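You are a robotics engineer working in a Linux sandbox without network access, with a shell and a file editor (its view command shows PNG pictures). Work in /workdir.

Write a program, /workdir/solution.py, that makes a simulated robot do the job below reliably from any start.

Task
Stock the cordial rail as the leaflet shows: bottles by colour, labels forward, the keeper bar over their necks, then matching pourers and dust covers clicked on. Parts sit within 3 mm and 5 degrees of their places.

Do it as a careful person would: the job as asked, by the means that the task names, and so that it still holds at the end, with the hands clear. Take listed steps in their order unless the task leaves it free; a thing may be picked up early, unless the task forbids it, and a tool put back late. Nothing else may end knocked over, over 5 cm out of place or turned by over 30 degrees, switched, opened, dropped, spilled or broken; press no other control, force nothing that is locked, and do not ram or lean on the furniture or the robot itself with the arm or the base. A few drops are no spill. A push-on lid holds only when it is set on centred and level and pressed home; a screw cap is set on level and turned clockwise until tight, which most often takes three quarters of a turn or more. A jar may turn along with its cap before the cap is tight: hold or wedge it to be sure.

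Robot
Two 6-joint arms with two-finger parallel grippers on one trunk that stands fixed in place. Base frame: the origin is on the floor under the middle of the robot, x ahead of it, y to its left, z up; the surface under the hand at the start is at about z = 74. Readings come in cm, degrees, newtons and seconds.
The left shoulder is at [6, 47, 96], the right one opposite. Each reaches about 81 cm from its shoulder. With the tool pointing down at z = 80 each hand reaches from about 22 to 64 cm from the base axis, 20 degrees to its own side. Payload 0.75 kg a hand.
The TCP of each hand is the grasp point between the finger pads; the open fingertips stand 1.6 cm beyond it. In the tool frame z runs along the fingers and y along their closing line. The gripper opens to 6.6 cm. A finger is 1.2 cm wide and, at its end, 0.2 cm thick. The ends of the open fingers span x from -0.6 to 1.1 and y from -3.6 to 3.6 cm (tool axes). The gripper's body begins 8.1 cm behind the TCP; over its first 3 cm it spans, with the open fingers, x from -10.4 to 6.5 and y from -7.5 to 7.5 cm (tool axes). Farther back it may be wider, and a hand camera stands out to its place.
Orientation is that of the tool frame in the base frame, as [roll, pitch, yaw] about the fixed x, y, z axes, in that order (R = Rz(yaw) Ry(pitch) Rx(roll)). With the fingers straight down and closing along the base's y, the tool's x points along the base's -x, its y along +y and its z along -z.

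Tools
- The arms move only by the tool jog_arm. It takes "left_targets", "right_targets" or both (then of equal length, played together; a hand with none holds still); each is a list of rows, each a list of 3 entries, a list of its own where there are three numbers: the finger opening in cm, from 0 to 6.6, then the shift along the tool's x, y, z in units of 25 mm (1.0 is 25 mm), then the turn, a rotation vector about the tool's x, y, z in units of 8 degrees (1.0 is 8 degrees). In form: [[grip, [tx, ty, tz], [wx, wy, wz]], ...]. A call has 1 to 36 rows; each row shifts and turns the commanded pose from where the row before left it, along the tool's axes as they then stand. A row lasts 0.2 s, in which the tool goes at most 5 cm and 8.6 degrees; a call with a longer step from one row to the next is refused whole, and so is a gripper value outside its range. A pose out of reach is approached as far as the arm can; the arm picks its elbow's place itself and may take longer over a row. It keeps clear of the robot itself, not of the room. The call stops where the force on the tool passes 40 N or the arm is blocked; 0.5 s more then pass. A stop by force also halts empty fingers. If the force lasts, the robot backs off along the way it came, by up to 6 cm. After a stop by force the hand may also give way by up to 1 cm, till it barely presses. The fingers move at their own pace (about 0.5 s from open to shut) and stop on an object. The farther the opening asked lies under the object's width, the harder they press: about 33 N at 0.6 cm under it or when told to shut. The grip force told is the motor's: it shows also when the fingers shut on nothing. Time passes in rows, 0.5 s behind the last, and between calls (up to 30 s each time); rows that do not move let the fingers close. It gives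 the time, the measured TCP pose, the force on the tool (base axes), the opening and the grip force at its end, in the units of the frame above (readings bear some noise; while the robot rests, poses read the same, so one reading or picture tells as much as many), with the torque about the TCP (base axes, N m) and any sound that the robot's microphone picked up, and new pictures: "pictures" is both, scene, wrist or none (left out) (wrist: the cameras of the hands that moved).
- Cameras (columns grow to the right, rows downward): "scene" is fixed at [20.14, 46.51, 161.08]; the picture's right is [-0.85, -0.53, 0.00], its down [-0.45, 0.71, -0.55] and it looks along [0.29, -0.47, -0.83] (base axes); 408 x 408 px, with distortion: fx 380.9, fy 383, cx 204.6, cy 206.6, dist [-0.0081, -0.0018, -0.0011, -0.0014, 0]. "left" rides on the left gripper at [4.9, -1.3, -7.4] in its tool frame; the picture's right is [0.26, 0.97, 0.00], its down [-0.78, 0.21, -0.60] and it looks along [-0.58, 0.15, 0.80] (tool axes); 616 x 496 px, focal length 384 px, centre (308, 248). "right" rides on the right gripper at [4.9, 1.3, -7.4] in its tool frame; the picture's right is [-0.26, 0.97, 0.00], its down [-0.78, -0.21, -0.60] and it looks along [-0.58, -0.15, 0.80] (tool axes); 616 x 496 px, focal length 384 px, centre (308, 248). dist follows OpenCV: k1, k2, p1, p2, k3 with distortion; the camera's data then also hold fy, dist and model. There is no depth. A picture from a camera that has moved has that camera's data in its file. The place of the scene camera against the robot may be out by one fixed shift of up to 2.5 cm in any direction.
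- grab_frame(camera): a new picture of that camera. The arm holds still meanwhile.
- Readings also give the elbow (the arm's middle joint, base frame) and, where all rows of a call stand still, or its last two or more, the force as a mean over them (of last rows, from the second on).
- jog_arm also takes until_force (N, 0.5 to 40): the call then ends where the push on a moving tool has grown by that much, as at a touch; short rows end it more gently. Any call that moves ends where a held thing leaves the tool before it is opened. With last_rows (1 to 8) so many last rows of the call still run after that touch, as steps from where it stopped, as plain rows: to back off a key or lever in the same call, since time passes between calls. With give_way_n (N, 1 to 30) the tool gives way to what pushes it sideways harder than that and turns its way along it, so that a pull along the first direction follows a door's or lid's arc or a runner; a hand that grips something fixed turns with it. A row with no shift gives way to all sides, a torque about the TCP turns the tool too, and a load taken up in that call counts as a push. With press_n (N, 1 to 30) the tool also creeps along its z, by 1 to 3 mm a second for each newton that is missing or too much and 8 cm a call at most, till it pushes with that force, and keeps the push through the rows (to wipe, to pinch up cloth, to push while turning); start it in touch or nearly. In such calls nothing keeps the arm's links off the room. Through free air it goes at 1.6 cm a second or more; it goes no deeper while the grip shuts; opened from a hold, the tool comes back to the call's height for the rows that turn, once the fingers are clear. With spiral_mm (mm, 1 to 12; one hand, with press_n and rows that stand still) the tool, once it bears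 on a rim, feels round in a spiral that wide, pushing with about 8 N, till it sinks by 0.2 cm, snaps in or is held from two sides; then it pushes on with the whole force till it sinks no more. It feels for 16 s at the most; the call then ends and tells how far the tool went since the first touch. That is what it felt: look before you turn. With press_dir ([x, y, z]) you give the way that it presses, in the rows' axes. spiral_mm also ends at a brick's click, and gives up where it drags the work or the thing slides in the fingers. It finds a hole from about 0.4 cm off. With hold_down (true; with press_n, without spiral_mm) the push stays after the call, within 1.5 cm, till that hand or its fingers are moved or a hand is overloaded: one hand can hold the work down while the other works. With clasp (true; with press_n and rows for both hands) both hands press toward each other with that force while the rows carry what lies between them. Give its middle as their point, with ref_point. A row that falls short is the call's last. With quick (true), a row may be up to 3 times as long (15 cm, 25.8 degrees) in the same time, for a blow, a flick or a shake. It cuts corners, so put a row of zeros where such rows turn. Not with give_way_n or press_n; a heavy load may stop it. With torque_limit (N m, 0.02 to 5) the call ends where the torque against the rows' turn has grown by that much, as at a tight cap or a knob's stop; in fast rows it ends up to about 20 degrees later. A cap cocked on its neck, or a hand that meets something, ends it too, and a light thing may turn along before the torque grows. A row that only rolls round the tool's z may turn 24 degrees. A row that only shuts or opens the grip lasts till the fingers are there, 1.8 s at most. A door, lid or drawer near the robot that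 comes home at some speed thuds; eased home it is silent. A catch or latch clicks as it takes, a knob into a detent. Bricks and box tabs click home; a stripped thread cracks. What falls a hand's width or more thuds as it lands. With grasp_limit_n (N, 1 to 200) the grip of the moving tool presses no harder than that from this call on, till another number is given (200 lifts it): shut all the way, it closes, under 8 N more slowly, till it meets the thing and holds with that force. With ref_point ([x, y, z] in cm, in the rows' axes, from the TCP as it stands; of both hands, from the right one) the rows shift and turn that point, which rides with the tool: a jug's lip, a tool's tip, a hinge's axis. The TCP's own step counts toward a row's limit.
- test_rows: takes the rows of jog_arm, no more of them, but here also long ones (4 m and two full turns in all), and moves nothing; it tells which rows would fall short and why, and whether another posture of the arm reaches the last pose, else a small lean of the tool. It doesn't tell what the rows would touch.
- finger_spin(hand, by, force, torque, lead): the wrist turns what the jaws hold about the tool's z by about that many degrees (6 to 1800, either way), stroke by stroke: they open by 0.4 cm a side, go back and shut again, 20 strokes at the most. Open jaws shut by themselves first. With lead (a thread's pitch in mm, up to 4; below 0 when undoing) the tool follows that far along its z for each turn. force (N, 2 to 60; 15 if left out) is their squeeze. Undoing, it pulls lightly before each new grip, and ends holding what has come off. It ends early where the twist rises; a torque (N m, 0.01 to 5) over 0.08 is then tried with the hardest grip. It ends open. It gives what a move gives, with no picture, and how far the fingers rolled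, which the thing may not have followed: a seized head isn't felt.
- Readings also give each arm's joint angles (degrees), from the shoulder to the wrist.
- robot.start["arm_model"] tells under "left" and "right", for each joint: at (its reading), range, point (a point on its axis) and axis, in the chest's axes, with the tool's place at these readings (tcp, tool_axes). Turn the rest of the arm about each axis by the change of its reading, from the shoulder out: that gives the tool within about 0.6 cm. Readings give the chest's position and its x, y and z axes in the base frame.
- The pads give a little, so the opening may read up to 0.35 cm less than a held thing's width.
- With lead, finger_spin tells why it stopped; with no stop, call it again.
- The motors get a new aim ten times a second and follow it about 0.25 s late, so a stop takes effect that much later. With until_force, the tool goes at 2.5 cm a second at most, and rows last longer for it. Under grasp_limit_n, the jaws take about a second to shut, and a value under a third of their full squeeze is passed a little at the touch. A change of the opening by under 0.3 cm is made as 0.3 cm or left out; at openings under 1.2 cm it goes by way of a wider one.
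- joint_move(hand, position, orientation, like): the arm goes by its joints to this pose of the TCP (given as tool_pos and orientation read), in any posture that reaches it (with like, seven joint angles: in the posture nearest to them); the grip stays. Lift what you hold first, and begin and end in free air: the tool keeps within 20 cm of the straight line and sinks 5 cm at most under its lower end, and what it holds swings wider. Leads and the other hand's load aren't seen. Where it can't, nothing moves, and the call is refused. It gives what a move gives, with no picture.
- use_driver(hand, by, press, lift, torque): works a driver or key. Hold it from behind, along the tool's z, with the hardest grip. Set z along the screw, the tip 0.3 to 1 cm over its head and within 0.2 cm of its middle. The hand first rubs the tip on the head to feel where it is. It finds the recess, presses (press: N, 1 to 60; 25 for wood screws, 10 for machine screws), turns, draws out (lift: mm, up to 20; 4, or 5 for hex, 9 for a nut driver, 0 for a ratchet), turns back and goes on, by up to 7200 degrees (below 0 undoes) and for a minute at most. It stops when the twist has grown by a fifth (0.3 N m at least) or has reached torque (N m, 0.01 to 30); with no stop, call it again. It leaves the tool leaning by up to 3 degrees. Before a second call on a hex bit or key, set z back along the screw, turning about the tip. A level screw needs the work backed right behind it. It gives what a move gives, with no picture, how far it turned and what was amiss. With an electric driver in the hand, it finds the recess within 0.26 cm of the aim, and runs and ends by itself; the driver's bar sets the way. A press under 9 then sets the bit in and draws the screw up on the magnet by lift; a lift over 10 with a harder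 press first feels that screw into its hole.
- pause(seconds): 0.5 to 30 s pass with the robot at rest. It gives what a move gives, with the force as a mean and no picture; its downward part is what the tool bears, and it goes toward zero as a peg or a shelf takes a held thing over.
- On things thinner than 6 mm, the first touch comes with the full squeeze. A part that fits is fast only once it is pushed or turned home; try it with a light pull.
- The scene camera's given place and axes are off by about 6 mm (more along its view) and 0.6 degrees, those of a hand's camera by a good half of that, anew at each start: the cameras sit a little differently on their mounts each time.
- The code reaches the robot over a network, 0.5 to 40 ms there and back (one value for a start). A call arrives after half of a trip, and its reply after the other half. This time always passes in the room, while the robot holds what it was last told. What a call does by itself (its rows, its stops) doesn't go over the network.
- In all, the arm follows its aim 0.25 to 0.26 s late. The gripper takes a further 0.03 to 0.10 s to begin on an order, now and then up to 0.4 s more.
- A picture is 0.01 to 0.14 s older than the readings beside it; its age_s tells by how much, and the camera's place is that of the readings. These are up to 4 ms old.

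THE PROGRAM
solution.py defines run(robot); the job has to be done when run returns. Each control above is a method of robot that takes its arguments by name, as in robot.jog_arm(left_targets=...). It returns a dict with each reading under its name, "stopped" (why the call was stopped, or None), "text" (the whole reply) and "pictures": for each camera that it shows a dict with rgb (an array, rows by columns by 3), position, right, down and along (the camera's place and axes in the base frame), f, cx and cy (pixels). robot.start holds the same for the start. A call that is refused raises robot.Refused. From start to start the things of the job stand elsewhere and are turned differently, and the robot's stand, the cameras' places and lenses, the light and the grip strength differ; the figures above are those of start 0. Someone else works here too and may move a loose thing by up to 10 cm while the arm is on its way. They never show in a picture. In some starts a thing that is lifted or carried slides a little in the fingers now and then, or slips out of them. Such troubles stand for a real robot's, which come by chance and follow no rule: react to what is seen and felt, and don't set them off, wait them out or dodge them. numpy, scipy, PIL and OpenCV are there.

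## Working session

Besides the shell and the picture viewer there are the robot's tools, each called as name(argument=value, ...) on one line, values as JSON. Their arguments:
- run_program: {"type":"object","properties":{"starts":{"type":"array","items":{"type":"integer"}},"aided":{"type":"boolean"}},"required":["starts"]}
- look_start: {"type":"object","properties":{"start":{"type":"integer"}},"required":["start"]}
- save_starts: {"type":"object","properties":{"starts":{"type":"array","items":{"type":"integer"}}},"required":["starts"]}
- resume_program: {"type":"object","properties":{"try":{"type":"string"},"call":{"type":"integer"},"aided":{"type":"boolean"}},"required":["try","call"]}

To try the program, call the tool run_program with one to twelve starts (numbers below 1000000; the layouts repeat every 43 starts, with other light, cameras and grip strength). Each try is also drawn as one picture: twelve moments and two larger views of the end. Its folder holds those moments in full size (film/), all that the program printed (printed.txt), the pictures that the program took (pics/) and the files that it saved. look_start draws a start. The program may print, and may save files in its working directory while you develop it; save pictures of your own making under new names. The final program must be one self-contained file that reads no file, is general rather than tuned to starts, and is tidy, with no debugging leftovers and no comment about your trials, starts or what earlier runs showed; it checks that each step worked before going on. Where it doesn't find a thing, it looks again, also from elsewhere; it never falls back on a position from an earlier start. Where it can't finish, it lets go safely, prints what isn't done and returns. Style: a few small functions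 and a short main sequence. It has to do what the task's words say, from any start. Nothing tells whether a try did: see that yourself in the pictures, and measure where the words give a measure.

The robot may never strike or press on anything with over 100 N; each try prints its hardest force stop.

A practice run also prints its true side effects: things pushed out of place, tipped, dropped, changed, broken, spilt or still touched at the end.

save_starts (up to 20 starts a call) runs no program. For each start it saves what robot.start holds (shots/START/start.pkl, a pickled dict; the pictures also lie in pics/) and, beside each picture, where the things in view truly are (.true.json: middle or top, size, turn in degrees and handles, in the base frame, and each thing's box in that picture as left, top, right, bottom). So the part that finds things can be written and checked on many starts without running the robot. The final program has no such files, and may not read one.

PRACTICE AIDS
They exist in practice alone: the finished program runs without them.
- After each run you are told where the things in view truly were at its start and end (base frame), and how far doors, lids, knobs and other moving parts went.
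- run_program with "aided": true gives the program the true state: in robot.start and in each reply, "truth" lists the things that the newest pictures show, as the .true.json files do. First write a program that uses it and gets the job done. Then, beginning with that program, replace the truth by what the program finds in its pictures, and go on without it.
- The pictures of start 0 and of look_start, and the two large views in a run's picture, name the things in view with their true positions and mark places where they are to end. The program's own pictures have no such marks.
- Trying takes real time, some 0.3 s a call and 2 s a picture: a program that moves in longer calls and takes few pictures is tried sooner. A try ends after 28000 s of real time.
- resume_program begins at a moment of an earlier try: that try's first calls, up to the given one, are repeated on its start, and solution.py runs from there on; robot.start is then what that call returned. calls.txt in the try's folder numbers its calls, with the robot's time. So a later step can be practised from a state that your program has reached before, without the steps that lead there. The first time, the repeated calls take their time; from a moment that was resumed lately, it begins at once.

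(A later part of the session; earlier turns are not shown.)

```bash
cd /workdir && wc -l sol/*.py && cat sol/a_geo.py
```

```text
  216 sol/a_geo.py
  200 sol/b_see.py
  363 sol/c_things.py
  318 sol/d_arm.py
  263 sol/e_bench.py
  160 sol/f_plan.py
  271 sol/g_act.py
 1791 total
"""Stock the cordial rail: bottles, keeper bar, pourers, dust covers. Units: cm, degrees, newtons."""
from collections import namedtuple
from contextlib import suppress
from itertools import product

import cv2
import numpy as np
from scipy.ndimage import map_coordinates
from scipy.spatial import ConvexHull
from scipy.spatial.transform import Rotation

inv, norm = np.linalg.inv, np.linalg.norm
UP = np.array([0., 0., 1.])
TABLE = 74.
rng = np.random.default_rng(0)


class Failed(Exception):
    """A step did not work; the message says which."""


# ---------------------------------------------------------------- geometry

def turn(axis, angle):
    """Poses (4 x 4) turned about a coordinate axis; angle may be an array."""
    a = np.radians(angle)
    M = np.tile(np.eye(4), np.shape(a) + (1, 1))
    i, j = (axis + 1) % 3, (axis + 2) % 3
    M[..., i, i] = M[..., j, j] = np.cos(a)
    M[..., j, i] = np.sin(a)
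    M[..., i, j] = -np.sin(a)
    return M


def shift(x=0., y=0., z=0.):
    """Shifted poses; x, y and z may be arrays."""
    xyz = np.stack(np.broadcast_arrays(x, y, z), -1)
    M = np.tile(np.eye(4), xyz.shape[:-1] + (1, 1))
    M[..., :3, 3] = xyz
    return M


def twist(v):
    """The pose of a rotation vector followed by a shift."""
    M = shift(*v[3:6])
    M[:3, :3] = cv2.Rodrigues(np.radians(np.array(v[:3], float)))[0]
    return M


def untwist(M):
    return np.concatenate([Rotation.from_matrix(M[..., :3, :3]).as_rotvec(degrees=True), M[..., :3, 3]], -1)


def apply(M, points):
    return points @ np.swapaxes(M[..., :3, :3], -1, -2) + M[..., None, :3, 3]


def tool_pose(point, heading=0., tilt=0., roll=0.):
    """The tool at a point, its fingers leaning from straight down toward a heading."""
    return shift(*point) @ turn(2, heading) @ turn(1, 180 - tilt) @ turn(2, roll)


def levelled(M):
    """The pose on the table that lies under M."""
    return shift(*M[:2, 3], TABLE) @ turn(2, untwist(M)[2])


def blend(A, B, t):
    """The pose part way along the straight line from A to B."""
    return A @ twist(untwist(inv(A) @ B) * t)


def jacobian(f, x, h=1e-3):
    r = f(x)
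    return r, np.array([(f(x + h * e) - r) / h for e in np.eye(len(x))]).T


def wrap(angle):
    return (angle + 180) % 360 - 180


# -------------------------------------------------------------- kinematics

UPPER, FORE, HAND = (5.955, 0, 30.), 30., 19.98
LOW, HIGH = np.array([-170, -95, 24, -168, 14, -168]), np.array([170, 66, 160, 168, 120, 168])


def shoulder(side):
    """side is -1 for the left arm and 1 for the right."""
    return np.array([6., -47. * side, 96.])


def links(side, q):
    """The poses of elbow, wrist and tool at these joint angles."""
    q = np.moveaxis(q, -1, 0)
    elbow = shift(*shoulder(side)) @ turn(2, side * q[0]) @ turn(1, q[1]) @ shift(*UPPER)
    wrist = elbow @ turn(1, q[2]) @ shift(z=FORE)
    return elbow, wrist, wrist @ turn(2, side * q[3]) @ turn(1, q[4]) @ turn(2, side * q[5]) @ shift(z=HAND)


def forward(side, q):
    return links(side, q)[2]


def inverse(side, M):
    """Joint angles for tool poses, with the elbow up; NaN where a pose is out of reach."""
    x, y, z = np.moveaxis(M[..., :3, 3] - HAND * M[..., :3, 2] - shoulder(side), -1, 0)
    a, crank, d = norm(UPPER), np.arctan2(UPPER[0], UPPER[2]), np.sqrt(x * x + y * y + z * z)
    with np.errstate(invalid='ignore'):
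        q3 = np.degrees(np.arccos((d * d - a * a - FORE ** 2) / (2 * a * FORE)) + crank)
        q2 = np.degrees(np.arctan2(np.hypot(x, y), z) - np.arccos((d * d + a * a - FORE ** 2) / (2 * a * d)) - crank)
    q1 = np.degrees(np.arctan2(y, x))
    W = turn(1, -q2 - q3) @ turn(2, -q1) @ M
    q4, q5, q6 = np.degrees([np.arctan2(W[..., 1, 2], W[..., 0, 2]), np.arccos(np.clip(W[..., 2, 2], -1, 1)),
                             np.arctan2(W[..., 2, 1], -W[..., 2, 0])])
    return np.stack([side * q1, q2, q3, side * q4, q5, side * q6], -1)


# ------------------------------------------------------------------ solids

class Solid:
    """A convex body, as its bounding planes and a ball around it."""

    def __init__(self, planes, centre, radius):
        self.planes, self.centre, self.radius = planes, centre, radius

    def at(self, M):
        return Solid(self.planes @ inv(M), M[:3, :3] @ self.centre + M[:3, 3], self.radius)

    def grown(self, margin):
        return Solid(self.planes - [0, 0, 0, margin], self.centre, self.radius + 2 * margin)

    def distance(self, points):
        planes = self.planes.astype(np.float32)
        heights = planes[:, :3] @ points.reshape(-1, 3).T
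        heights += planes[:, 3:]
        return heights.max(0).reshape(points.shape[:-1])

    def hides(self, points, eye):
        """Which points cannot be seen from the eye; the last 2 mm of a ray do not count."""
        a = points @ self.planes[:, :3].T + self.planes[:, 3]
        b = self.planes[:, :3] @ eye + self.planes[:, 3]
        t = a / (a - b + 1e-12)
        enter, leave = np.where(a > b, t, -np.inf).max(-1), np.where(a <= b, t, np.inf).min(-1)
        return (np.maximum(enter, .2 / norm(points - eye, axis=-1)) < np.minimum(leave, 1))


def hull(points):
    points = np.array(points, float)
    centre = (points.min(0) + points.max(0)) / 2
    planes = ConvexHull(points).equations
    _, first = np.unique(planes.round(4), axis=0, return_index=True)
    return Solid(planes[first], centre, norm(points - centre, axis=1).max())


def grid(xs, ys, zs):
    return np.array([[x, y, z] for x in xs for y in ys for z in zs], float)


def box(xs, ys, zs):
    return hull(grid(xs, ys, zs))


def rings(profile, x=0., y=0., n=10):
    """Points on the circles (radius, height) round an upright axis."""
    a = np.arange(n) * 2 * np.pi / n
    return np.vstack([np.c_[x + r * np.cos(a), y + r * np.sin(a), np.full(n, z)] for r, z in profile])


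def post(radius, low, high, x=0., y=0.):
    return hull(rings([(radius, low), (radius, high)], x, y))


def clearance(poses, points, solids, least):
    """Lowers least to the distance from the points, moved to each of the poses, to the solids."""
    middle = points.mean(0)
    middles, radius = apply(poses, middle[None])[:, 0].astype(np.float32), norm(points - middle, axis=1).max()
    least = np.where(np.isnan(middles[:, 0]), -np.inf, least)
    rows, points = poses[:, :3].astype(np.float32), np.c_[points, np.ones(len(points))].astype(np.float32)
    centres = np.array([solid.centre for solid in solids]).reshape(-1, 3)
    outside = np.maximum(np.nanmin(middles, 0, initial=1e3) - centres, centres - np.nanmax(middles, 0, initial=-1e3))
    for solid, gap in zip(solids, norm(outside.clip(0), axis=1) - radius - least.max(initial=0)):
        near = gap < solid.radius and (solid.distance(middles) < radius + least) & (least > -1)
        if np.any(near):
            least[near] = np.minimum(least[near], solid.distance(points @ np.swapaxes(rows[near], 1, 2)).min(1))
    return least


def finger(side, zs, n=3):
    """Points on the outline of one shut finger at some depths along the tool."""
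    points = []
    for z in zs:
        t = min(1., (1.66 - z) / 7.2)
        points.append(grid(np.linspace(-.25 - 2.55 * t, .9 + 1.9 * t, n), side * np.array([0, .24 + 2.1 * t]), [z]))
    return np.vstack(points)


BODY = [np.vstack([grid(np.linspace(-2.3, 2.3, n), np.linspace(-7.3, 7.3, 3 * n), [z]) for n, z in ((4, -7.5), (2, -10.8))]),
        grid([3.8, 6.5], [-2.3, 0, 2.3], [-7.3, -10]),
        grid([-10.9, -8.5, -6], [-2.4, 0, 2.4], [-10.5, -14.2]),
        rings([(3.2, -13), (3.2, -16), (4, -19), (4, -22)], n=6)]
BODY_SOLIDS, FINGER_SOLIDS = [hull(points) for points in BODY], [hull(finger(s, [1.66, -5.5, -8.1])) for s in (-1, 1)]
HAND_POINTS = ([(finger(s, [1.66, 1.25, .8, .3, -.2, -.8, -1.4], 4), s, 0) for s in (-1, 1)] +
               [(finger(s, [-2.2, -3.2, -4.3, -5.5, -6.8], 5), s, .3) for s in (-1, 1)] +
               [(points, 0, .8) for points in BODY])


def hand_solids(opening):
    return [solid.at(shift(y=s * opening / 2)) for s, solid in zip((-1, 1), FINGER_SOLIDS)] + BODY_SOLIDS


def hand_room(tools, opening, solids, least=2.5):
    """The clearance of a hand at each pose, if under least; its coarser parts count as a little larger than they are."""
    for points, s, extra in HAND_POINTS:
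        least = clearance(tools @ shift(y=s * opening / 2), points, solids, least + extra) - extra
    return least
```

```bash
cd /workdir && cat sol/f_plan.py
```

```text
# ----------------------------------------------------------------- planning

BACK, LIFT = 5., 3.5    # the tool's stand-off from a grasp; how far a part is lifted from where it lay
MEETING = np.array([[32, -12, 99], [50, 12, 110]])
Route = namedtuple('Route', 'cost arm grasp take meeting')    # take and meeting are None where one hand does it all
DETOUR = 30    # the cost of a route that only sets a thing down elsewhere


def strain(arm, q):
    """A cost that grows toward the joints' limits and is infinite beyond them."""
    margin = np.minimum(q - LOW, HIGH - q)
    return np.where(arm.reaches(q), np.exp(-np.nan_to_num(margin).clip(0) / [5, 3, 9, 5, 8, 5]).sum(-1) * 3, np.inf)


def lever(arm, q):
    """The turn of the forearm's soft joint for each newton that pushes the tool up."""
    _, wrist, tool = links(arm.side, np.nan_to_num(q))
    return abs((np.cross(tool[:, :3, 3] - wrist[:, :3, 3], UP) * wrist[:, :3, 2]).sum(1)) / 100 * GIVE[3]


def tightness(room):
    return np.where(room > -.1, 2.5 * np.exp(-np.maximum(room, -.1) / .25), np.inf)


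def cheapest(grasps, n):
    return grasps[np.argsort(grasps.cost)[:min(n, np.isfinite(grasps.cost).sum())]]


class Planner:
    """Finds how to bring a thing to its seat: in one hand, or from one hand to the other."""

    def __init__(self, bench, thing):
        self.bench, self.thing = bench, thing
        self.solids = LIMITS + bench.solids(thing)
        self.grasps = thing.grasps(20000)
        for back in (0, .7, 1.5, 2.5):
            g = self.grasps
            self.grasps = g[hand_room(g.pose @ shift(z=-back), g.width + .1, thing.shape, 0) > -.03]
        self.fits = {arm: self.places(arm, self.grasps) for arm in bench.arms}

    def visit(self, arm, grasps, frame, rise, field):
        """Adds the cost of coming to the thing along the fingers, and of moving it straight up by rise."""
        def stops(g):
            tools = (frame if field == 'opening' else shift(z=-.2 * self.thing.CLICKS) @ frame @ g.seat) @ g.pose
            return arm.joints_for(np.array([tools, tools @ shift(z=-BACK / 3), tools @ shift(z=-BACK),
                                            shift(z=rise / 3) @ tools, shift(z=rise) @ tools, shift(z=rise + 9) @ tools]))
        g, q = grasps.copy(), stops(grasps)
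        g.cost += strain(arm, q[:5]).max(0) + .4 * np.minimum(strain(arm, q[5]), 3)
        g.cost[~(abs(q[:5] - q[0]).max((0, 2)) < 35)] = np.inf
        if field == 'release':
            g.cost += g.fitting + lever(arm, q[0]) * (6 if self.thing.CLICKS else 2)
        g = cheapest(g, len(g))
        g = g[(len(g) * np.linspace(0, 1, min(len(g), 1500), endpoint=False) ** (1 + (len(g) > 1500))).astype(int)]
        q, price, shut = stops(g), np.full(len(g), np.inf), 1.
        for i in (0, 2, 3, 4):
            shut = arm.room(q[i], self.solids, g.width, least=shut)
        for gap, narrow in ((.8, 0), (.5, .3), (.25, 1.2)):
            wide, room = np.maximum(g.width + 2 * gap, 1.3), np.where(price > narrow + tightness(shut), shut, -np.inf)
            for i in (0, 1, 2):
                room = hand_room(arm.pose_at(q[i]), wide, self.solids, room)
            here = narrow + tightness(room)
            g[field], price = np.where(here < price, wide, g[field]), np.minimum(here, price)
        g.cost += price
        return cheapest(g, len(g))

    def picks(self, arm, grasps, pose):
        """The grasps with which an arm can lift the thing; those like one that was tried before cost more."""
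        grasps = grasps.copy()
        for tool in self.thing.tried:
            grasps.cost += 5 * np.exp(-2 * norm(pose @ grasps.pose - tool, axis=(1, 2)) ** 2)
        return self.visit(arm, grasps, pose, LIFT, 'opening')

    def places(self, arm, grasps):
        grasps = grasps.copy()
        grasps.seat = self.thing.seat @ self.thing.twins(len(grasps))
        return self.visit(arm, grasps, self.thing.base.pose, self.thing.DEPTH + self.thing.HOVER, 'release')

    def fitting(self, arm, n):
        """n grasps with which an arm can seat the thing, mostly cheap ones, from all of its like sides."""
        fits = self.fits[arm]
        g = fits[(len(fits) * rng.random(n * (len(fits) > 0)) ** 2).astype(int)]
        twins = self.thing.twins(len(g))
        g.pose, g.seat = twins @ g.pose, g.seat @ inv(twins)
        return g

    def carries(self, arm, g, start, end):
        """Whether the arm has a free way between two poses of the thing."""
        return arm.free_way(*arm.joints_for(np.array([start, end]) @ g.pose), self.solids, self.thing.level, 1.3,
                            opening=g.width, load=apply(inv(g.pose), self.thing.points)) is not None

    def above(self, g):
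        return shift(z=self.thing.DEPTH + self.thing.HOVER) @ self.thing.base.pose @ g.seat

    def direct(self, arm, grasps, start):
        """The best route in one hand with one of the grasps, or None."""
        for g in grasps[np.unique((len(grasps) * np.linspace(0, .9, 14) ** 3).astype(int))] if len(grasps) else []:
            if self.carries(arm, g, start, self.above(g)):
                return Route(g.cost, arm, g, None, None)

    def pairs(self, gives, taker):
        """Pairs of grasps that hold the thing at once with room between the hands, the best first."""
        pairs = []
        for give in gives[(len(gives) * np.linspace(0, .9, 24) ** 2).astype(int)] if len(gives) else []:
            g, room = self.fitting(taker, 500), 1.
            give.release, g.opening = max(give.width + 1.2, 1.3), g.width + 1.2
            hand = [solid.at(give.pose @ shift(z=-back)) for width, back in ((give.width, 0), (give.release, 0), (give.release, 3))
                    for solid in hand_solids(width)]
            for width, back in ((g.width, 0), (g.opening, 0), (g.opening, 1.5), (g.opening, 4)):
                room = hand_room(g.pose @ shift(z=-back), width, hand, room)
            g.cost += give.cost + 2 * tightness(room - .15)
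            pairs += [(give, take) for take in cheapest(g, 2)]
        return sorted(pairs, key=lambda pair: pair[1].cost)

    def meeting(self, giver, give, taker, take, start):
        """A pose of the thing at which both arms can hold it, or None."""
        n = 3000
        poses = shift(*rng.uniform(*MEETING, (n, 3)).T) @ turn(2, rng.uniform(0, 360, n))
        if not self.thing.level:
            poses = poses @ turn(1, np.degrees(np.arccos(rng.uniform(-1, 1, n)))) @ turn(2, rng.uniform(0, 360, n))
        holds = [(arm, g, arm.joints_for(poses @ g.pose), arm.joints_for(poses @ g.pose @ shift(z=-BACK - 2)))
                 for arm, g in ((giver, give), (taker, take))]
        cost = sum(strain(arm, q) + strain(arm, back) + np.where(abs(q - back).max(1) < 35, 0, np.inf) for arm, _, q, back in holds)
        cost += np.nan_to_num(abs(holds[0][2] - giver.joints_for(start @ give.pose)).max(1) +
                              abs(holds[1][2] - taker.joints_for(self.above(take) @ take.pose)).max(1)) / 300
        for i in np.argsort(cost)[:min(8, np.isfinite(cost).sum())]:
            wrists = [links(arm.side, q[i])[1][:3, 3] for arm, _, q, _ in holds]
            if (wrists[0][1] - wrists[1][1]) * giver.side < -14 \
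                    and all(arm.room(np.array([q[i], back[i]]), self.solids, 3.).min() > 2 for arm, _, q, back in holds) \
                    and self.carries(giver, give, start, poses[i]) and self.carries(taker, take, poses[i], self.above(take)):
                return poses[i]

    def passed(self, giver, gives, start):
        """The best route by way of the other hand, or None."""
        taker = self.bench.other(giver)
        for give, take in self.pairs(gives, taker)[:20]:
            meeting = self.meeting(giver, give, taker, take, start)
            if meeting is not None:
                return Route(take.cost + 2, giver, give, take, meeting)

    def route(self):
        """The cheapest route from where the thing rests or is held."""
        thing, arms = self.thing, self.bench.arms
        if thing.carrier in arms:
            arm, start = thing.carrier, thing.pose
            held = grasp_table(inv(thing.local)[None], np.array([arm.hold.width]), np.zeros(1), np.array([arm.hold.fitting]))
            routes, gives = [self.direct(arm, self.places(arm, held.repeat(500)), start)], {arm: lambda: held}
        else:
            start = shift(z=LIFT) @ thing.pose
            routes = [self.direct(arm, self.picks(arm, self.fitting(arm, 9000), thing.pose), start) for arm in arms]
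            gives = {arm: lambda arm=arm: self.picks(arm, self.grasps, thing.pose) for arm in arms}
        for arm in gives:
            if not any(route and route.cost < 4 for route in routes):
                grasps = gives[arm]()
                routes += [Route(DETOUR + g.cost, arm, g, None, None) for g in grasps[:1]]
                routes += [] if thing.TALL else [self.passed(arm, grasps, start)]
        if not any(routes):
            raise Failed(f'no hand can take the {thing.name}')
        return min(filter(None, routes), key=lambda route: route.cost)
```

```bash
cd /workdir && cat sol/g_act.py
```

```text
# ----------------------------------------------------------------- handling

def grips(arm):
    """Whether the fingers stand as far apart as what they should hold."""
    return max(arm.hold.width - .5, .2) < arm.width < arm.hold.width + .35


def refit_load(bench, arm, views, spread, frame=None):
    """Corrects the pose of a held thing, which may have slid in the fingers; tells whether the views show it."""
    thing, pads = arm.load, arm.pose @ shift(.3, 0, .9)
    slid = [shift(z=-drop) @ pads @ turn(1, k * 100 / thing.size) @ inv(pads) @ thing.pose
            for drop in (0, .7, 1.4, 2)[:2 + 2 * thing.TALL] for k in (0, -1, 1, -2, 2)]
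    return bench.refit(thing, views, spread, 16, frame, slid[1:] + thing.lookalikes(thing.pose)[1:] * (len(views) > 1))


def check_hold(bench, arm):
    if not grips(arm):
        raise Failed(f'the {arm.load.name} is no longer held')
    if not arm.load.TALL:
        refit_load(bench, arm, [bench.look(arm)], [1.5, 5, 1.5, .3, .15, .3], arm.pose)


def rise(arm, height):
    start = arm.goal = arm.pose
    for z in [z for z in (.3, .7, 1.2, 2, LIFT) if z < height] + [height]:
        arm.slide(shift(z=z) @ start, .7 if z <= LIFT else 1.5, steer=.7)


def withdraw(arm, opening):
    """Lets go, and backs off along the fingers."""
    arm.load = None
    arm.relax()
    arm.grip(opening)
    for back in (.7, 1.5, BACK - 2.2):
        arm.slide(arm.goal @ shift(z=-back), steer=.7)


def grasp(bench, arm, thing, g):
    """Comes to a thing under the hand's camera, and shuts the fingers on it."""
    arm.grip(g.opening)
    bench.go(arm, arm.joints_for(thing.pose @ g.pose @ shift(z=-BACK)))
    spread = [.3, .3, .1 if thing.TALL else 1.5, .5, .5, .2] if thing.level and not thing.carrier else [3, 3, 4, .4, .4, .2]
    for back, tries in ((3, 2), (2.4, 5)):
        if not bench.refit(thing, [bench.look(arm)], spread, 16, shift(*thing.pose[:3, 3])):
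            raise Failed(f'the {thing.name} is not where it was')
        tool = thing.pose @ g.pose
        arm.line_up(tool @ shift(z=-back), tool[:3, 2], tolerance=.08, tries=tries)
    arm.slide(tool)
    arm.hold = g
    if norm((tool - arm.pose)[:3, 3]) < .5:
        arm.grip(0)
    if not grips(arm):
        withdraw(arm, g.opening)
        raise Failed(f'the fingers missed the {thing.name}')
    thing.put(arm.pose @ shift(*(inv(arm.pose) @ tool)[:3, 3] * [1, 0, 1]) @ inv(g.pose), arm)
    arm.load = thing


def pick(bench, arm, thing, g):
    thing.tried.append(thing.pose @ g.pose)
    bench.park(bench.other(arm))
    grasp(bench, arm, thing, g)
    rise(arm, max(LIFT, arm.headroom(arm.pose, 14.5 * thing.TALL)))
    check_hold(bench, arm)


def hand_over(bench, route):
    giver, taker, thing = route.arm, bench.other(route.arm), route.arm.load
    bench.park(taker)
    bench.go(giver, giver.joints_for(route.meeting @ inv(thing.local)))
    check_hold(bench, giver)
    grasp(bench, taker, thing, route.take)
    withdraw(giver, route.grasp.release)
    bench.park(giver)
    check_hold(bench, taker)


def put_down(bench, arm):
    """Sets the held thing on a free place of the table."""
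    thing, n = arm.load, 6000
    poses = shift(*rng.uniform([36, -36], [58, 21], (n, 2)).T) @ turn(2, rng.uniform(0, 360, n))
    if not thing.level:
        poses = poses @ turn(1, rng.normal(90, 30, n)) @ turn(2, rng.uniform(0, 360, n))
    heights = apply(poses, thing.points)[..., 2]
    tools = shift(z=TABLE - heights.min(1)) @ poses @ inv(thing.local)
    low, high, back = (arm.joints_for(M) for M in (tools, shift(z=2) @ tools, tools @ shift(z=-BACK)))
    cost = strain(arm, np.array([low, high, back])).max(0) + np.ptp(heights, axis=1)
    cost += tightness(arm.room(low, LIMITS, arm.hold.width + 1.2)) + 6 - arm.room(high, bench.solids(thing), least=6.)
    bench.park(bench.other(arm))
    for i in np.argsort(cost)[:min(20, np.isfinite(cost).sum())]:
        path = arm.free_way(arm.q, high[i], bench.obstacles(arm), thing.level, 1.2)
        if path is not None:
            arm.follow(path)
            arm.line_up(shift(z=1) @ tools[i], -UP, tries=2)
            arm.sink(1.3)
            thing.put(thing.pose)
            return withdraw(arm, max(arm.hold.width + 1.2, 1.3))
    raise Failed(f'there is no place to set the {thing.name} down')


def fetch(bench, thing):
    """Gets a thing into a hand in such a way that this hand can seat it; gives that arm."""
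    if thing.carrier:
        check_hold(bench, thing.carrier)
    else:
        bench.locate(thing)
    route = Planner(bench, thing).route()
    if not thing.carrier:
        pick(bench, route.arm, thing, route.grasp)
    if route.cost >= DETOUR:
        put_down(bench, route.arm)
        raise Failed(f'the {thing.name} had to be set down for another grasp')
    if route.take is not None:
        hand_over(bench, route)
    thing.carrier.hold = route.grasp if route.take is None else route.take
    thing.seat = thing.carrier.hold.seat
    return thing.carrier


def above(arm, height):
    """The tool's pose with its load at a height over where it goes in."""
    thing = arm.load
    return shift(z=thing.DEPTH + height) @ thing.base.pose @ thing.seat @ inv(thing.local)


def carry(bench, arm):
    """Brings the held thing over its seat; a tall one comes down from above the rail's posts."""
    thing = arm.load
    bench.park(bench.other(arm))
    extra = arm.headroom(above(arm, thing.HOVER), 9.5 * thing.TALL)
    bench.go(arm, arm.joints_for(above(arm, thing.HOVER + extra)))
    if not any(other.rides_on(bench.rail) for other in bench.things) and not bench.check_rail():
        raise Failed('the rail has been moved')
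    arm.line_up(above(arm, thing.HOVER + extra - .5), -UP, thing.local[:3, 3], tries=1)
    if extra and not arm.sink(extra, 1., steer=.5):
        raise Failed(f'something is in the way of the {thing.name}')


def aim(bench, arm):
    """Lines the held thing up just over its seat, under the other hand's camera."""
    thing, watcher = arm.load, bench.looker(arm.pose[:3, 3])
    stations = bench.stations(watcher, thing)
    for _ in range(3):
        views, stations = bench.watch(watcher, stations), stations[::-1]
        before = thing.pose
        if not refit_load(bench, arm, views, [3, 3, .1 if thing.TALL else 1, .4, .4, .4]):
            raise Failed(f'the {thing.name} is not seen in the hand')
        step, change = (above(arm, .4) - arm.goal)[:2, 3], untwist(inv(before) @ thing.pose)
        if norm(step) > 2 or norm(thing.miss[:3]) > 14:
            raise Failed(f'the {thing.name} has slid in the fingers')
        arm.line_up(above(arm, .4), -UP, thing.local[:3, 3])
        if norm(change[:3]) < 3.5 and norm(change[3:5]) < .4:
            break


def insert(arm):
    """Lowers the held thing into its seat, feeling round where it bears on a rim."""
    thing, arm.clicked = arm.load, False
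    arm.sink(thing.DEPTH + (.2 if thing.CLICKS else 1.2))
    lead = np.clip(arm.lead, .35, .7)
    for radius in (.15, .2, .3, .4):
        if thing.miss[5] > thing.HOME and not arm.clicked:
            radius = radius if thing.miss[5] > .6 else .15
            arm.wiggle(thing.local[:3, 3], radius, thing.SWING * radius)
            while arm.lead < lead - .12 and thing.miss[5] > -.5:
                arm.slide(shift(z=arm.lead - lead) @ arm.goal)
    if not arm.clicked and (thing.miss[5] > max(thing.HOME + .3, .8) or thing.CLICKS and norm(thing.miss[3:5]) > .6):
        raise Failed(f'the {thing.name} did not go in')


def fasten(arm):
    """Presses the held thing home and lets go of it."""
    thing = arm.load
    with suppress(Failed):
        arm.press(thing.local[:3, 3])
    if not arm.clicked:
        arm.relax()
        raise Failed(f'the {thing.name} did not click')
    thing.put(thing.base.pose @ thing.seat, thing.base)
    withdraw(arm, arm.hold.release)


def release(arm):
    arm.load.put(arm.load.pose, arm.load.base)
    withdraw(arm, arm.hold.release)


def check_seat(bench, thing):
    """Looks whether a thing that was let go sits right; if not, it counts as loose again."""
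    arm = bench.looker(thing.pose[:3, 3])
    views = bench.watch(arm, bench.stations(arm, thing))
    seen = bench.refit(thing, views, thing.PLAY, 11)
    if seen and isinstance(thing, Bottle):
        bench.read_label(thing, views)
    if not seen or (abs(thing.miss) > thing.TOLERANCE).any():
        thing.put(thing.pose)
        raise Failed(f'the {thing.name} does not sit right')
    thing.put(thing.base.pose @ thing.seat, thing.base)


def recover(bench):
    """After a failed step, forgets where a lost thing was and brings the hands clear."""
    for arm in sorted(bench.arms, key=lambda arm: bool(arm.load)):
        if arm.load and not grips(arm):
            arm.load.put(None)
            arm.load = None
        if arm.room(arm.q[None], bench.obstacles(arm))[0] < 1.2:
            if arm.load:
                rise(arm, arm.headroom(arm.pose, arm.load.DEPTH + arm.load.HOVER))
            else:
                withdraw(arm, arm.opening or arm.hold.width + 1.2)


# ------------------------------------------------------------------ the job

def attempt(bench, step, *args, tries=1):
    """Runs a step till it works; tells whether it did."""
    for _ in range(tries):
        try:
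            step(bench, *args)
            return True
        except (Failed, bench.robot.Refused) as trouble:
            print(f'{step.__name__}: {trouble}')
            if step is not recover:
                attempt(bench, recover, tries=2)
    return False


def seat(bench, thing):
    if thing.carrier is not thing.base:
        arm = fetch(bench, thing)
        carry(bench, arm)
        aim(bench, arm)
        insert(arm)
        fasten(arm) if thing.CLICKS else release(arm)
    if not thing.CLICKS:
        check_seat(bench, thing)


def free_hands(bench):
    for arm in bench.arms:
        if arm.load:
            put_down(bench, arm)
    for arm in bench.arms:
        bench.park(arm)


def stock(bench, things):
    """Seats the things, coming back to those that give trouble; gives those that do not sit."""
    waiting = list(things)
    for thing in things * 3:
        if thing in waiting and attempt(bench, seat, thing, tries=3):
            waiting.remove(thing)
        elif thing in waiting and not attempt(bench, free_hands, tries=3):
            break
    return waiting


def run(robot):
    bench = Bench(robot)
    undone = bench.things[2:]
    if attempt(bench, Bench.explore, tries=6):
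        bottles = sorted(bench.bottles, key=lambda bottle: -norm(apply(bench.rail.pose, bottle.seat[None, :3, 3]) - shoulder(-1)))
        for group in (bottles, [bench.bar], bench.pourers, bench.covers):
            waiting = stock(bench, group)
            undone = [thing for thing in undone if thing not in group or thing in waiting]
            if waiting:
                break
    attempt(bench, free_hands, tries=3)
    print('Not in place: ' + ', '.join(thing.name for thing in undone) if undone else 'The rail is stocked.')
```

```bash
cd /workdir && cat sol/d_arm.py
```

```text
# --------------------------------------------------------------------- arms

GIVE = np.array([.55, .22, .2, 1.3, .6, 1.5])    # each joint's yield in degrees per N m
RUN_UP = np.array([.3, .45, .7, .5, .45, .55])    # how far each joint backs off to come to a pose anew
FOREARM, FOREARM_POINTS = post(5, -FORE, 3), rings([(4.5, z) for z in (3, -4, -11, -18, -25)], n=6)
ELBOW_POINTS = grid([-10, 4], [-4, 4], [-4, 4])
ERROR_SPREAD = np.r_[1.2, .6, .7, 3, 1.5, 3.5, [.2] * 3, [.4] * 3, [.25] * 3, [.35] * 3]


class Arm:
    """One arm. Poses are true ones: the readings corrected by self.errors, which are the
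    joints' offsets, a twist of the arm's base and a twist of its camera."""

    def __init__(self, robot, name):
        self.robot, self.name, self.side = robot, name, 1 if name == 'right' else -1
        s = self.side
        along, right = np.array([-.577, -.153 * s, .802]), np.array([-.256 * s, .967, 0])
        self.drawn_mount = shift(4.857, 1.288 * s, -7.375)
        self.drawn_mount[:3, :3] = Rotation.from_matrix(np.c_[right, np.cross(along, right), along]).as_matrix()
        self.set_errors(np.zeros(18))
        self.opening, self.load, self.hold, self.clicked = 6.6, None, None, False
        self.read(robot.start)
        self.rest(np.zeros(6))

    def set_errors(self, errors):
        self.errors = errors
        self.base = shift(*shoulder(self.side)) @ twist(errors[6:12]) @ shift(*-shoulder(self.side))
        self.mount = twist(errors[12:]) @ self.drawn_mount

    def pose_at(self, q):
        return self.base @ forward(self.side, q + self.errors[:6])

    def joints_for(self, M):
        return inverse(self.side, inv(self.base) @ M) - self.errors[:6]

    @property
    def pose(self):
        return self.pose_at(self.q)

    def read(self, reply):
        M = shift(*reply[self.name + '_tool_pos'])
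        M[:3, :3] = Rotation.from_euler('xyz', reply[self.name + '_orientation'], degrees=True).as_matrix()
        self.q, self.width = inverse(self.side, M), reply[self.name + '_width']
        self.force = np.array(reply.get(self.name + '_mean force', reply[self.name + '_force']))
        self.clicked |= any(sound in str(reply.get('heard')) for sound in ('snap', 'click'))
        self.reply = reply

    def yielding(self, q, point):
        """How far the joints give for each newton that pushes up at a point that rides on the tool."""
        return GIVE * np.degrees(jacobian(lambda q: self.pose_at(q)[2:3] @ np.r_[point, 1], q)[1][0]) / 100

    def lag(self, q):
        """How far the joints' aims must lie beyond q for gravity, and how much farther for friction."""
        r = norm((links(self.side, q)[1][:3, 3] - shoulder(self.side))[:2])
        load = self.load.WEIGHT * self.yielding(q, self.load.local[:3, 3]) if self.load else 0
        return np.array([0, -.025 * r, -.48, 0, -.15, 0]) + load, np.array([.2, .012 * r, .35, .1, .12, .22])

    def send(self, aims, **options):
        """Runs the rows that lead through these joint aims."""
        rows = []
        for M in forward(self.side, np.array(aims)):
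            v = untwist(inv(self.aim) @ M)
            n = int(max(norm(v[:3]) / 8.4, norm(v[3:]) / 4.8)) + 1
            for pose in [blend(self.aim, M, (i + 1) / n) for i in range(n)]:
                v, self.aim = untwist(inv(self.aim) @ pose), pose
                rows.append([float(self.opening), list(v[3:] / 2.5), list(v[:3] / 8)])
        for i in range(0, len(rows), 36):
            self.read(self.robot.jog_arm(**{self.name + '_targets': rows[i:i + 36]}, **options))
            stop = self.reply['stopped'] or next((key for key in self.reply if 'out of reach' in key), None)
            if stop:
                self.rest(np.zeros(6))
                raise Failed(f'the {self.name} arm stopped: {stop}')

    def rest(self, play):
        """Takes the arm to be at its goal, with its joints leaning against their friction in the directions play."""
        sag, self.band = self.lag(self.q)
        self.goal, self.play, self.trim = self.pose, play, np.zeros(6)
        self.aim = forward(self.side, self.q + sag + play * self.band)

    def follow(self, path):
        """Goes through the joint angles of path, a row for each."""
        aims, play = [], self.play
        for a, b in zip([self.q] + list(path), path):
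            play = np.where(abs(b - a) > .01, np.sign(b - a), play)
            sag, band = self.lag(b)
            aims.append(b + sag + play * band)
        self.send(aims + aims[-1:])
        self.rest(play)

    def reach(self, poses):
        q = self.joints_for(poses)
        if np.isnan(q).any():
            raise Failed(f'out of the {self.name} arm\'s reach')
        return q

    def aim_for(self, q):
        return q + self.lag(q)[0] + self.trim + self.play * self.band

    def line_up(self, M, way, point=(0, 0, 0), tolerance=.06, tries=6):
        """Comes to the pose M along a way, anew till a point that rides on the tool lies on its line.

        This learns the joints' sag and friction, and leaves them leaning as they will when the tool goes on.
        """
        q, before = self.reach(np.array([M, shift(*-.8 * way) @ M]))
        self.goal, self.play = M, np.where(q > before, 1, -1)
        for attempt in range(tries):
            aim, run = self.aim_for(q), q - before + self.play * (RUN_UP + 2 * self.band)
            self.send([aim - run] * 2)
            back = aim - run - self.q
            self.send(aim - np.outer([.5, .2, 0], run))
            band = (self.band + np.clip((aim - self.q - back) * self.play / 2, .05, 1.1)) / 2
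            self.trim, self.band = self.trim + self.play * (self.band - band), band
            error = ((M - self.pose) @ np.r_[point, 1])[:3]
            if norm(error - .7 * (error @ way) * way) < tolerance * (1 + attempt / 4):
                return
            self.trim += (q - self.q) * (1 if attempt < 2 else .6)

    def trace(self, poses):
        """Goes on from its goal through the poses, a row for each."""
        path, aims = self.reach(np.array([self.goal, *poses])), []
        for a, b in zip(path, path[1:]):
            self.play = np.where(abs(b - a) > .03 * abs(b - a).max(), np.sign(b - a), self.play)
            aims.append(self.aim_for(b))
        self.goal = poses[-1]
        self.send(aims)

    def slide(self, M, step=.7, steer=0.):
        """Goes straight on to a pose, by about step in each row; steer of its miss is made up for from then on."""
        v = untwist(inv(self.goal) @ M)
        n = int(max(norm(v[3:]), norm(v[:3]) / 3) / step) + 1
        self.trace([blend(self.goal, M, (i + 1) / n) for i in range(n)])
        self.trim += steer * np.clip(self.joints_for(M) - self.q, -.5, .5)

    def wiggle(self, point, radius, swing):
        """Circles a point that rides on the tool round its goal, and swings the tool about the vertical through it."""
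        a, size = np.arange(1, 19) * np.pi / 3, np.interp(np.arange(18), [0, 4, 12, 17], [.4, 1, 1, 0])
        middle = shift(*apply(self.goal, point[None])[0])
        self.trace(shift(radius * size * np.cos(a), radius * size * np.sin(a)) @ middle @
                   turn(2, swing * size * np.sin(a * 2 / 3)) @ inv(middle) @ self.goal)

    def relax(self):
        """Stops pushing."""
        self.goal, self.play = self.pose, np.zeros(6)
        self.send([self.aim_for(self.q)])

    @property
    def lead(self):
        """How far its goal lies under the tool."""
        return self.pose[2, 3] - self.goal[2, 3]

    def sink(self, depth, step=.25, steer=0.):
        """Goes on straight down by depth, or till it bears on something; tells whether it went all the way."""
        free = self.force[2]
        for goal in shift(z=-np.linspace(0, depth, int(depth / step) + 2)[1:]) @ self.goal:
            self.slide(goal, steer=steer)
            if self.force[2] - free > 4.5 or self.lead > .9:
                return False
        return True

    def headroom(self, M, most):
        """How far, up to most, the tool can go straight up from a pose with ease."""
        q = self.joints_for(shift(z=np.arange(0, most + 1.5)) @ M)
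        easy = ((q[1:] > LOW + 5) & (q[1:] < HIGH - 3) & (abs(np.diff(q, axis=0)) < 8)).all(1)
        return min(easy.cumprod().sum(), most)

    def press(self, point):
        """Pushes straight down with a point that rides on the tool, harder and harder till there is a click."""
        steer = 0
        for force in range(6, 45, 3):
            if self.clicked or norm(self.force) > 33:
                break
            q = self.reach(shift(z=self.lead) @ self.goal)
            steer += .8 * np.clip(q - self.q, -.6, .6)
            self.send([self.aim_for(q) + steer - force * self.yielding(q, point)] * 2)

    def grip(self, opening):
        self.opening = opening
        self.send([inverse(self.side, self.aim)] * 3)

    def open_wide(self, solids):
        if self.opening < 6.6 and self.room(self.q[None], solids, 6.6)[0] > 1:
            self.grip(6.6)

    def solids(self):
        wrist = self.base @ links(self.side, self.q + self.errors[:6])[1]
        return [solid.at(self.pose) for solid in hand_solids(self.width)] + [FOREARM.at(wrist)]

    def reaches(self, q):
        return ((q > LOW) & (q < HIGH)).all(-1)

    def room(self, q, solids, opening=None, load=None, least=2.5):
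        """The clearance of the arm, if under least, at each set of joint angles, with points of a load in the tool's frame.

        The wrist also has to keep clear of the upright axis through the shoulder.
        """
        if opening is None:
            opening, load = max(self.opening, self.width), self.load and apply(self.load.local, self.load.points)
        elbow, wrist, tool = (self.base @ M for M in links(self.side, q + self.errors[:6]))
        least = np.minimum(least, (inv(shift(*shoulder(self.side)) @ turn(2, self.side * q[:, 0])) @ wrist)[:, 0, 3] - 7)
        for M, points in ((elbow, ELBOW_POINTS), (wrist, FOREARM_POINTS), (tool, load)):
            least = least if points is None else clearance(M, points, solids, least)
        return hand_room(tool, opening, solids, least)

    def paced(self, corners, pace=1.):
        """Joint angles, one for each row, along straight pieces in joint space, with a soft start and end."""
        fine = np.vstack([corners[:1]] + [np.linspace(a, b, 2 + 60 // len(corners))[1:] for a, b in zip(corners, corners[1:])])
        M = forward(self.side, fine)
        steps = untwist(inv(M[:-1]) @ M[1:])
        cost = np.max([norm(steps[:, :3], axis=1) / 7.5, norm(steps[:, 3:], axis=1) / 4,
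                       abs(np.diff(fine, axis=0)).max(1) / 10], 0) / pace
        along = np.r_[0, np.cumsum(cost)]
        n = int(along[-1] + 2.5)
        speed = np.minimum(np.minimum(np.arange(n) + .7, n - np.arange(n) - .3), 2)
        marks = along[-1] * np.cumsum(speed) / speed.sum()
        return np.array([np.interp(marks, along, column) for column in fine.T]).T

    def ways(self, start, end, level, n=900):
        """Random ways between two sets of joint angles, the short ones first; level ones only turn the tool about the vertical."""
        hats = np.array([np.interp(np.arange(31), [0, 5, 15, 25, 30], row) for row in np.eye(5)]).T
        t, size = (hats @ [0, .03, .5, .97, 1])[:, None], np.linspace(0, 1, n)[:, None, None]
        stray, rise = hats[:, 1:4] @ rng.normal(size=(n, 3, 6)) * size, hats[:, 1:4] @ rng.random((n, 3, 1)) * size ** .5
        if level:
            A, B = self.pose_at(np.array([start, end]))
            a, b = A[:3, 3] - HAND * A[:3, 2], B[:3, 3] - HAND * B[:3, 2]
            swing = untwist(B @ inv(A))[2]
            swing = swing - 360 * np.sign(swing) * rng.integers(2, size=(n, 1))
            wrists = a + t * (b - a) + stray[..., :3] * [6, 6, 3] + rise * rng.uniform(-12, 22, (n, 1, 1)) * UP
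            exact = self.joints_for(shift(*np.moveaxis(wrists, -1, 0)) @ turn(2, swing * t.T + 25 * stray[..., 3]) @ shift(*-a) @ A)
            q = exact + t * (end - exact[:, -1:])
            q = q[(abs(q - exact).max((1, 2)) < 20) & (abs(np.diff(q, axis=1)).max((1, 2)) < 30)]
        else:
            q = start + t * (end - start) + stray * [20, 15, 20, 40, 30, 40] - rise * [0, 35, 0, 0, 0, 0]
        slack = np.maximum(np.maximum(LOW - [start, end], [start, end] - HIGH).max(0), 0) + 1
        q = q[((q > LOW - slack) & (q < HIGH + slack)).all((1, 2))]
        return q[np.argsort(norm(np.diff(q, axis=1) * [2, 2, 2, 1, 1, 1], axis=2).sum(1))]

    def free_way(self, start, end, solids, level=False, margin=1.5, **held):
        """The rows of a short way that keeps clear of the solids, by less than margin only near its ends; or None."""
        ends, tips = self.room(np.array([start, end]), solids, **held) - .2, self.pose_at(np.array([start, end]))[:, :3, 3]

        def clear(q):
            apart = norm(self.pose_at(q)[:, None, :3, 3] - tips, axis=2)
            return self.room(q, solids, **held) >= np.minimum(margin, (ends + .1 * margin * apart).min(1))
        ways = self.ways(start, end, level)
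        for batch in np.split(ways, [1, 10, 50, 150, 350]):
            for corners in batch[clear(batch.reshape(-1, 6)).reshape(-1, 31).all(1)][:8] if len(batch) else []:
                path = self.paced(corners)
                if clear(np.vstack([path, (path[1:] + path[:-1]) / 2])).all():
                    return path

    def travel(self, q, solids):
        for margin in (2, 1.5, 1.2, .8) if np.isfinite(q).all() else []:
            path = self.free_way(self.q, q, solids, bool(self.load and self.load.level), margin)
            if path is not None:
                return self.follow(path)
        raise Failed(f'the {self.name} arm has no free way')


# -------------------------------------------------------------- calibration

class Survey:
    """Learns the arms' errors, and the poses of landmarks that stand level, from sightings of these."""

    def __init__(self, arms, marks):
        self.arms, self.marks, self.sightings = arms, marks, []

    def note(self, view, fit, mark):
        spread = inv(fit.information + np.eye(6) * 1e-2) + np.diag([.05] * 3 + [.02] * 3) ** 2
        self.sightings.append((view.arm, view.q, inv(fit.pose) @ view.camera, np.linalg.cholesky(inv(spread)).T, mark))

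    def places(self, x):
        return {mark: mark.pose @ shift(v[0], v[1]) @ turn(2, v[2])
                for mark, v in zip(self.marks, x[36:].reshape(-1, 3)) if mark.pose is not None}

    def misses(self, x):
        """The weighted miss of each sighting if the errors and the shifts of the landmarks are x."""
        out, places = np.zeros((len(self.sightings), 6)), self.places(x)
        for arm, errors in zip(self.arms, x[:36].reshape(2, 18)):
            arm.set_errors(errors)
            mine = [i for i, s in enumerate(self.sightings) if s[0] is arm]
            if mine:
                _, q, seen, weight, marks = map(np.array, zip(*[self.sightings[i] for i in mine]))
                miss = untwist(seen @ inv(arm.pose_at(q) @ arm.mount) @ [places[mark] for mark in marks])
                out[mine] = (weight @ miss[..., None])[..., 0]
        return out

    def solve(self):
        """Updates the arms' errors and the landmarks' poses; gives the squared miss of each sighting."""
        x = np.r_[self.arms[0].errors, self.arms[1].errors, np.zeros(3 * len(self.marks))]
        prior = np.r_[ERROR_SPREAD, ERROR_SPREAD, np.full(3 * len(self.marks), 100.)] ** -2
        for i in range(4):
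            r, J = jacobian(lambda x: self.misses(x).ravel(), x)
            w = np.repeat(1 / (1 + (r.reshape(-1, 6) ** 2).sum(1) / 25), 6) if i else np.ones(len(r))
            x = x - np.linalg.solve(J.T @ (J * w[:, None]) + np.diag(prior), J.T @ (w * r) + prior * x)
        misses = self.misses(x)
        for mark, pose in self.places(x).items():
            mark.put(pose)
        return (misses ** 2).sum(1)


def look_poses(arm, target, distances, slant, n=6000):
    """Random joint angles at which the hand's camera has a point in the open part of its picture."""
    heading, tilt, roll = rng.uniform(-180, 180, n), slant * np.sqrt(rng.random(n)), rng.uniform(-180, 180, n)
    cameras = shift(*target) @ turn(2, heading) @ turn(1, 180 - tilt) @ turn(2, roll) @ shift(z=-rng.uniform(*distances, n))
    q = arm.joints_for(cameras @ turn(0, -14) @ inv(arm.mount))
    return q[arm.reaches(q)]


def varied(candidates, start, n):
    """n of the joint angles that differ most from each other, in an order that is short to go from start."""
    scale, chosen = np.array([10, 10, 15, 50, 25, 80]), list(candidates[:1])
    while 0 < len(chosen) < n:
        chosen.append(candidates[norm((candidates[:, None] - chosen) / scale, axis=2).min(1).argmax()])
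    order = [start]
    while chosen:
        order.append(chosen.pop(int(np.argmin([abs(q - order[-1]).max() for q in chosen]))))
    return order[1:]
```

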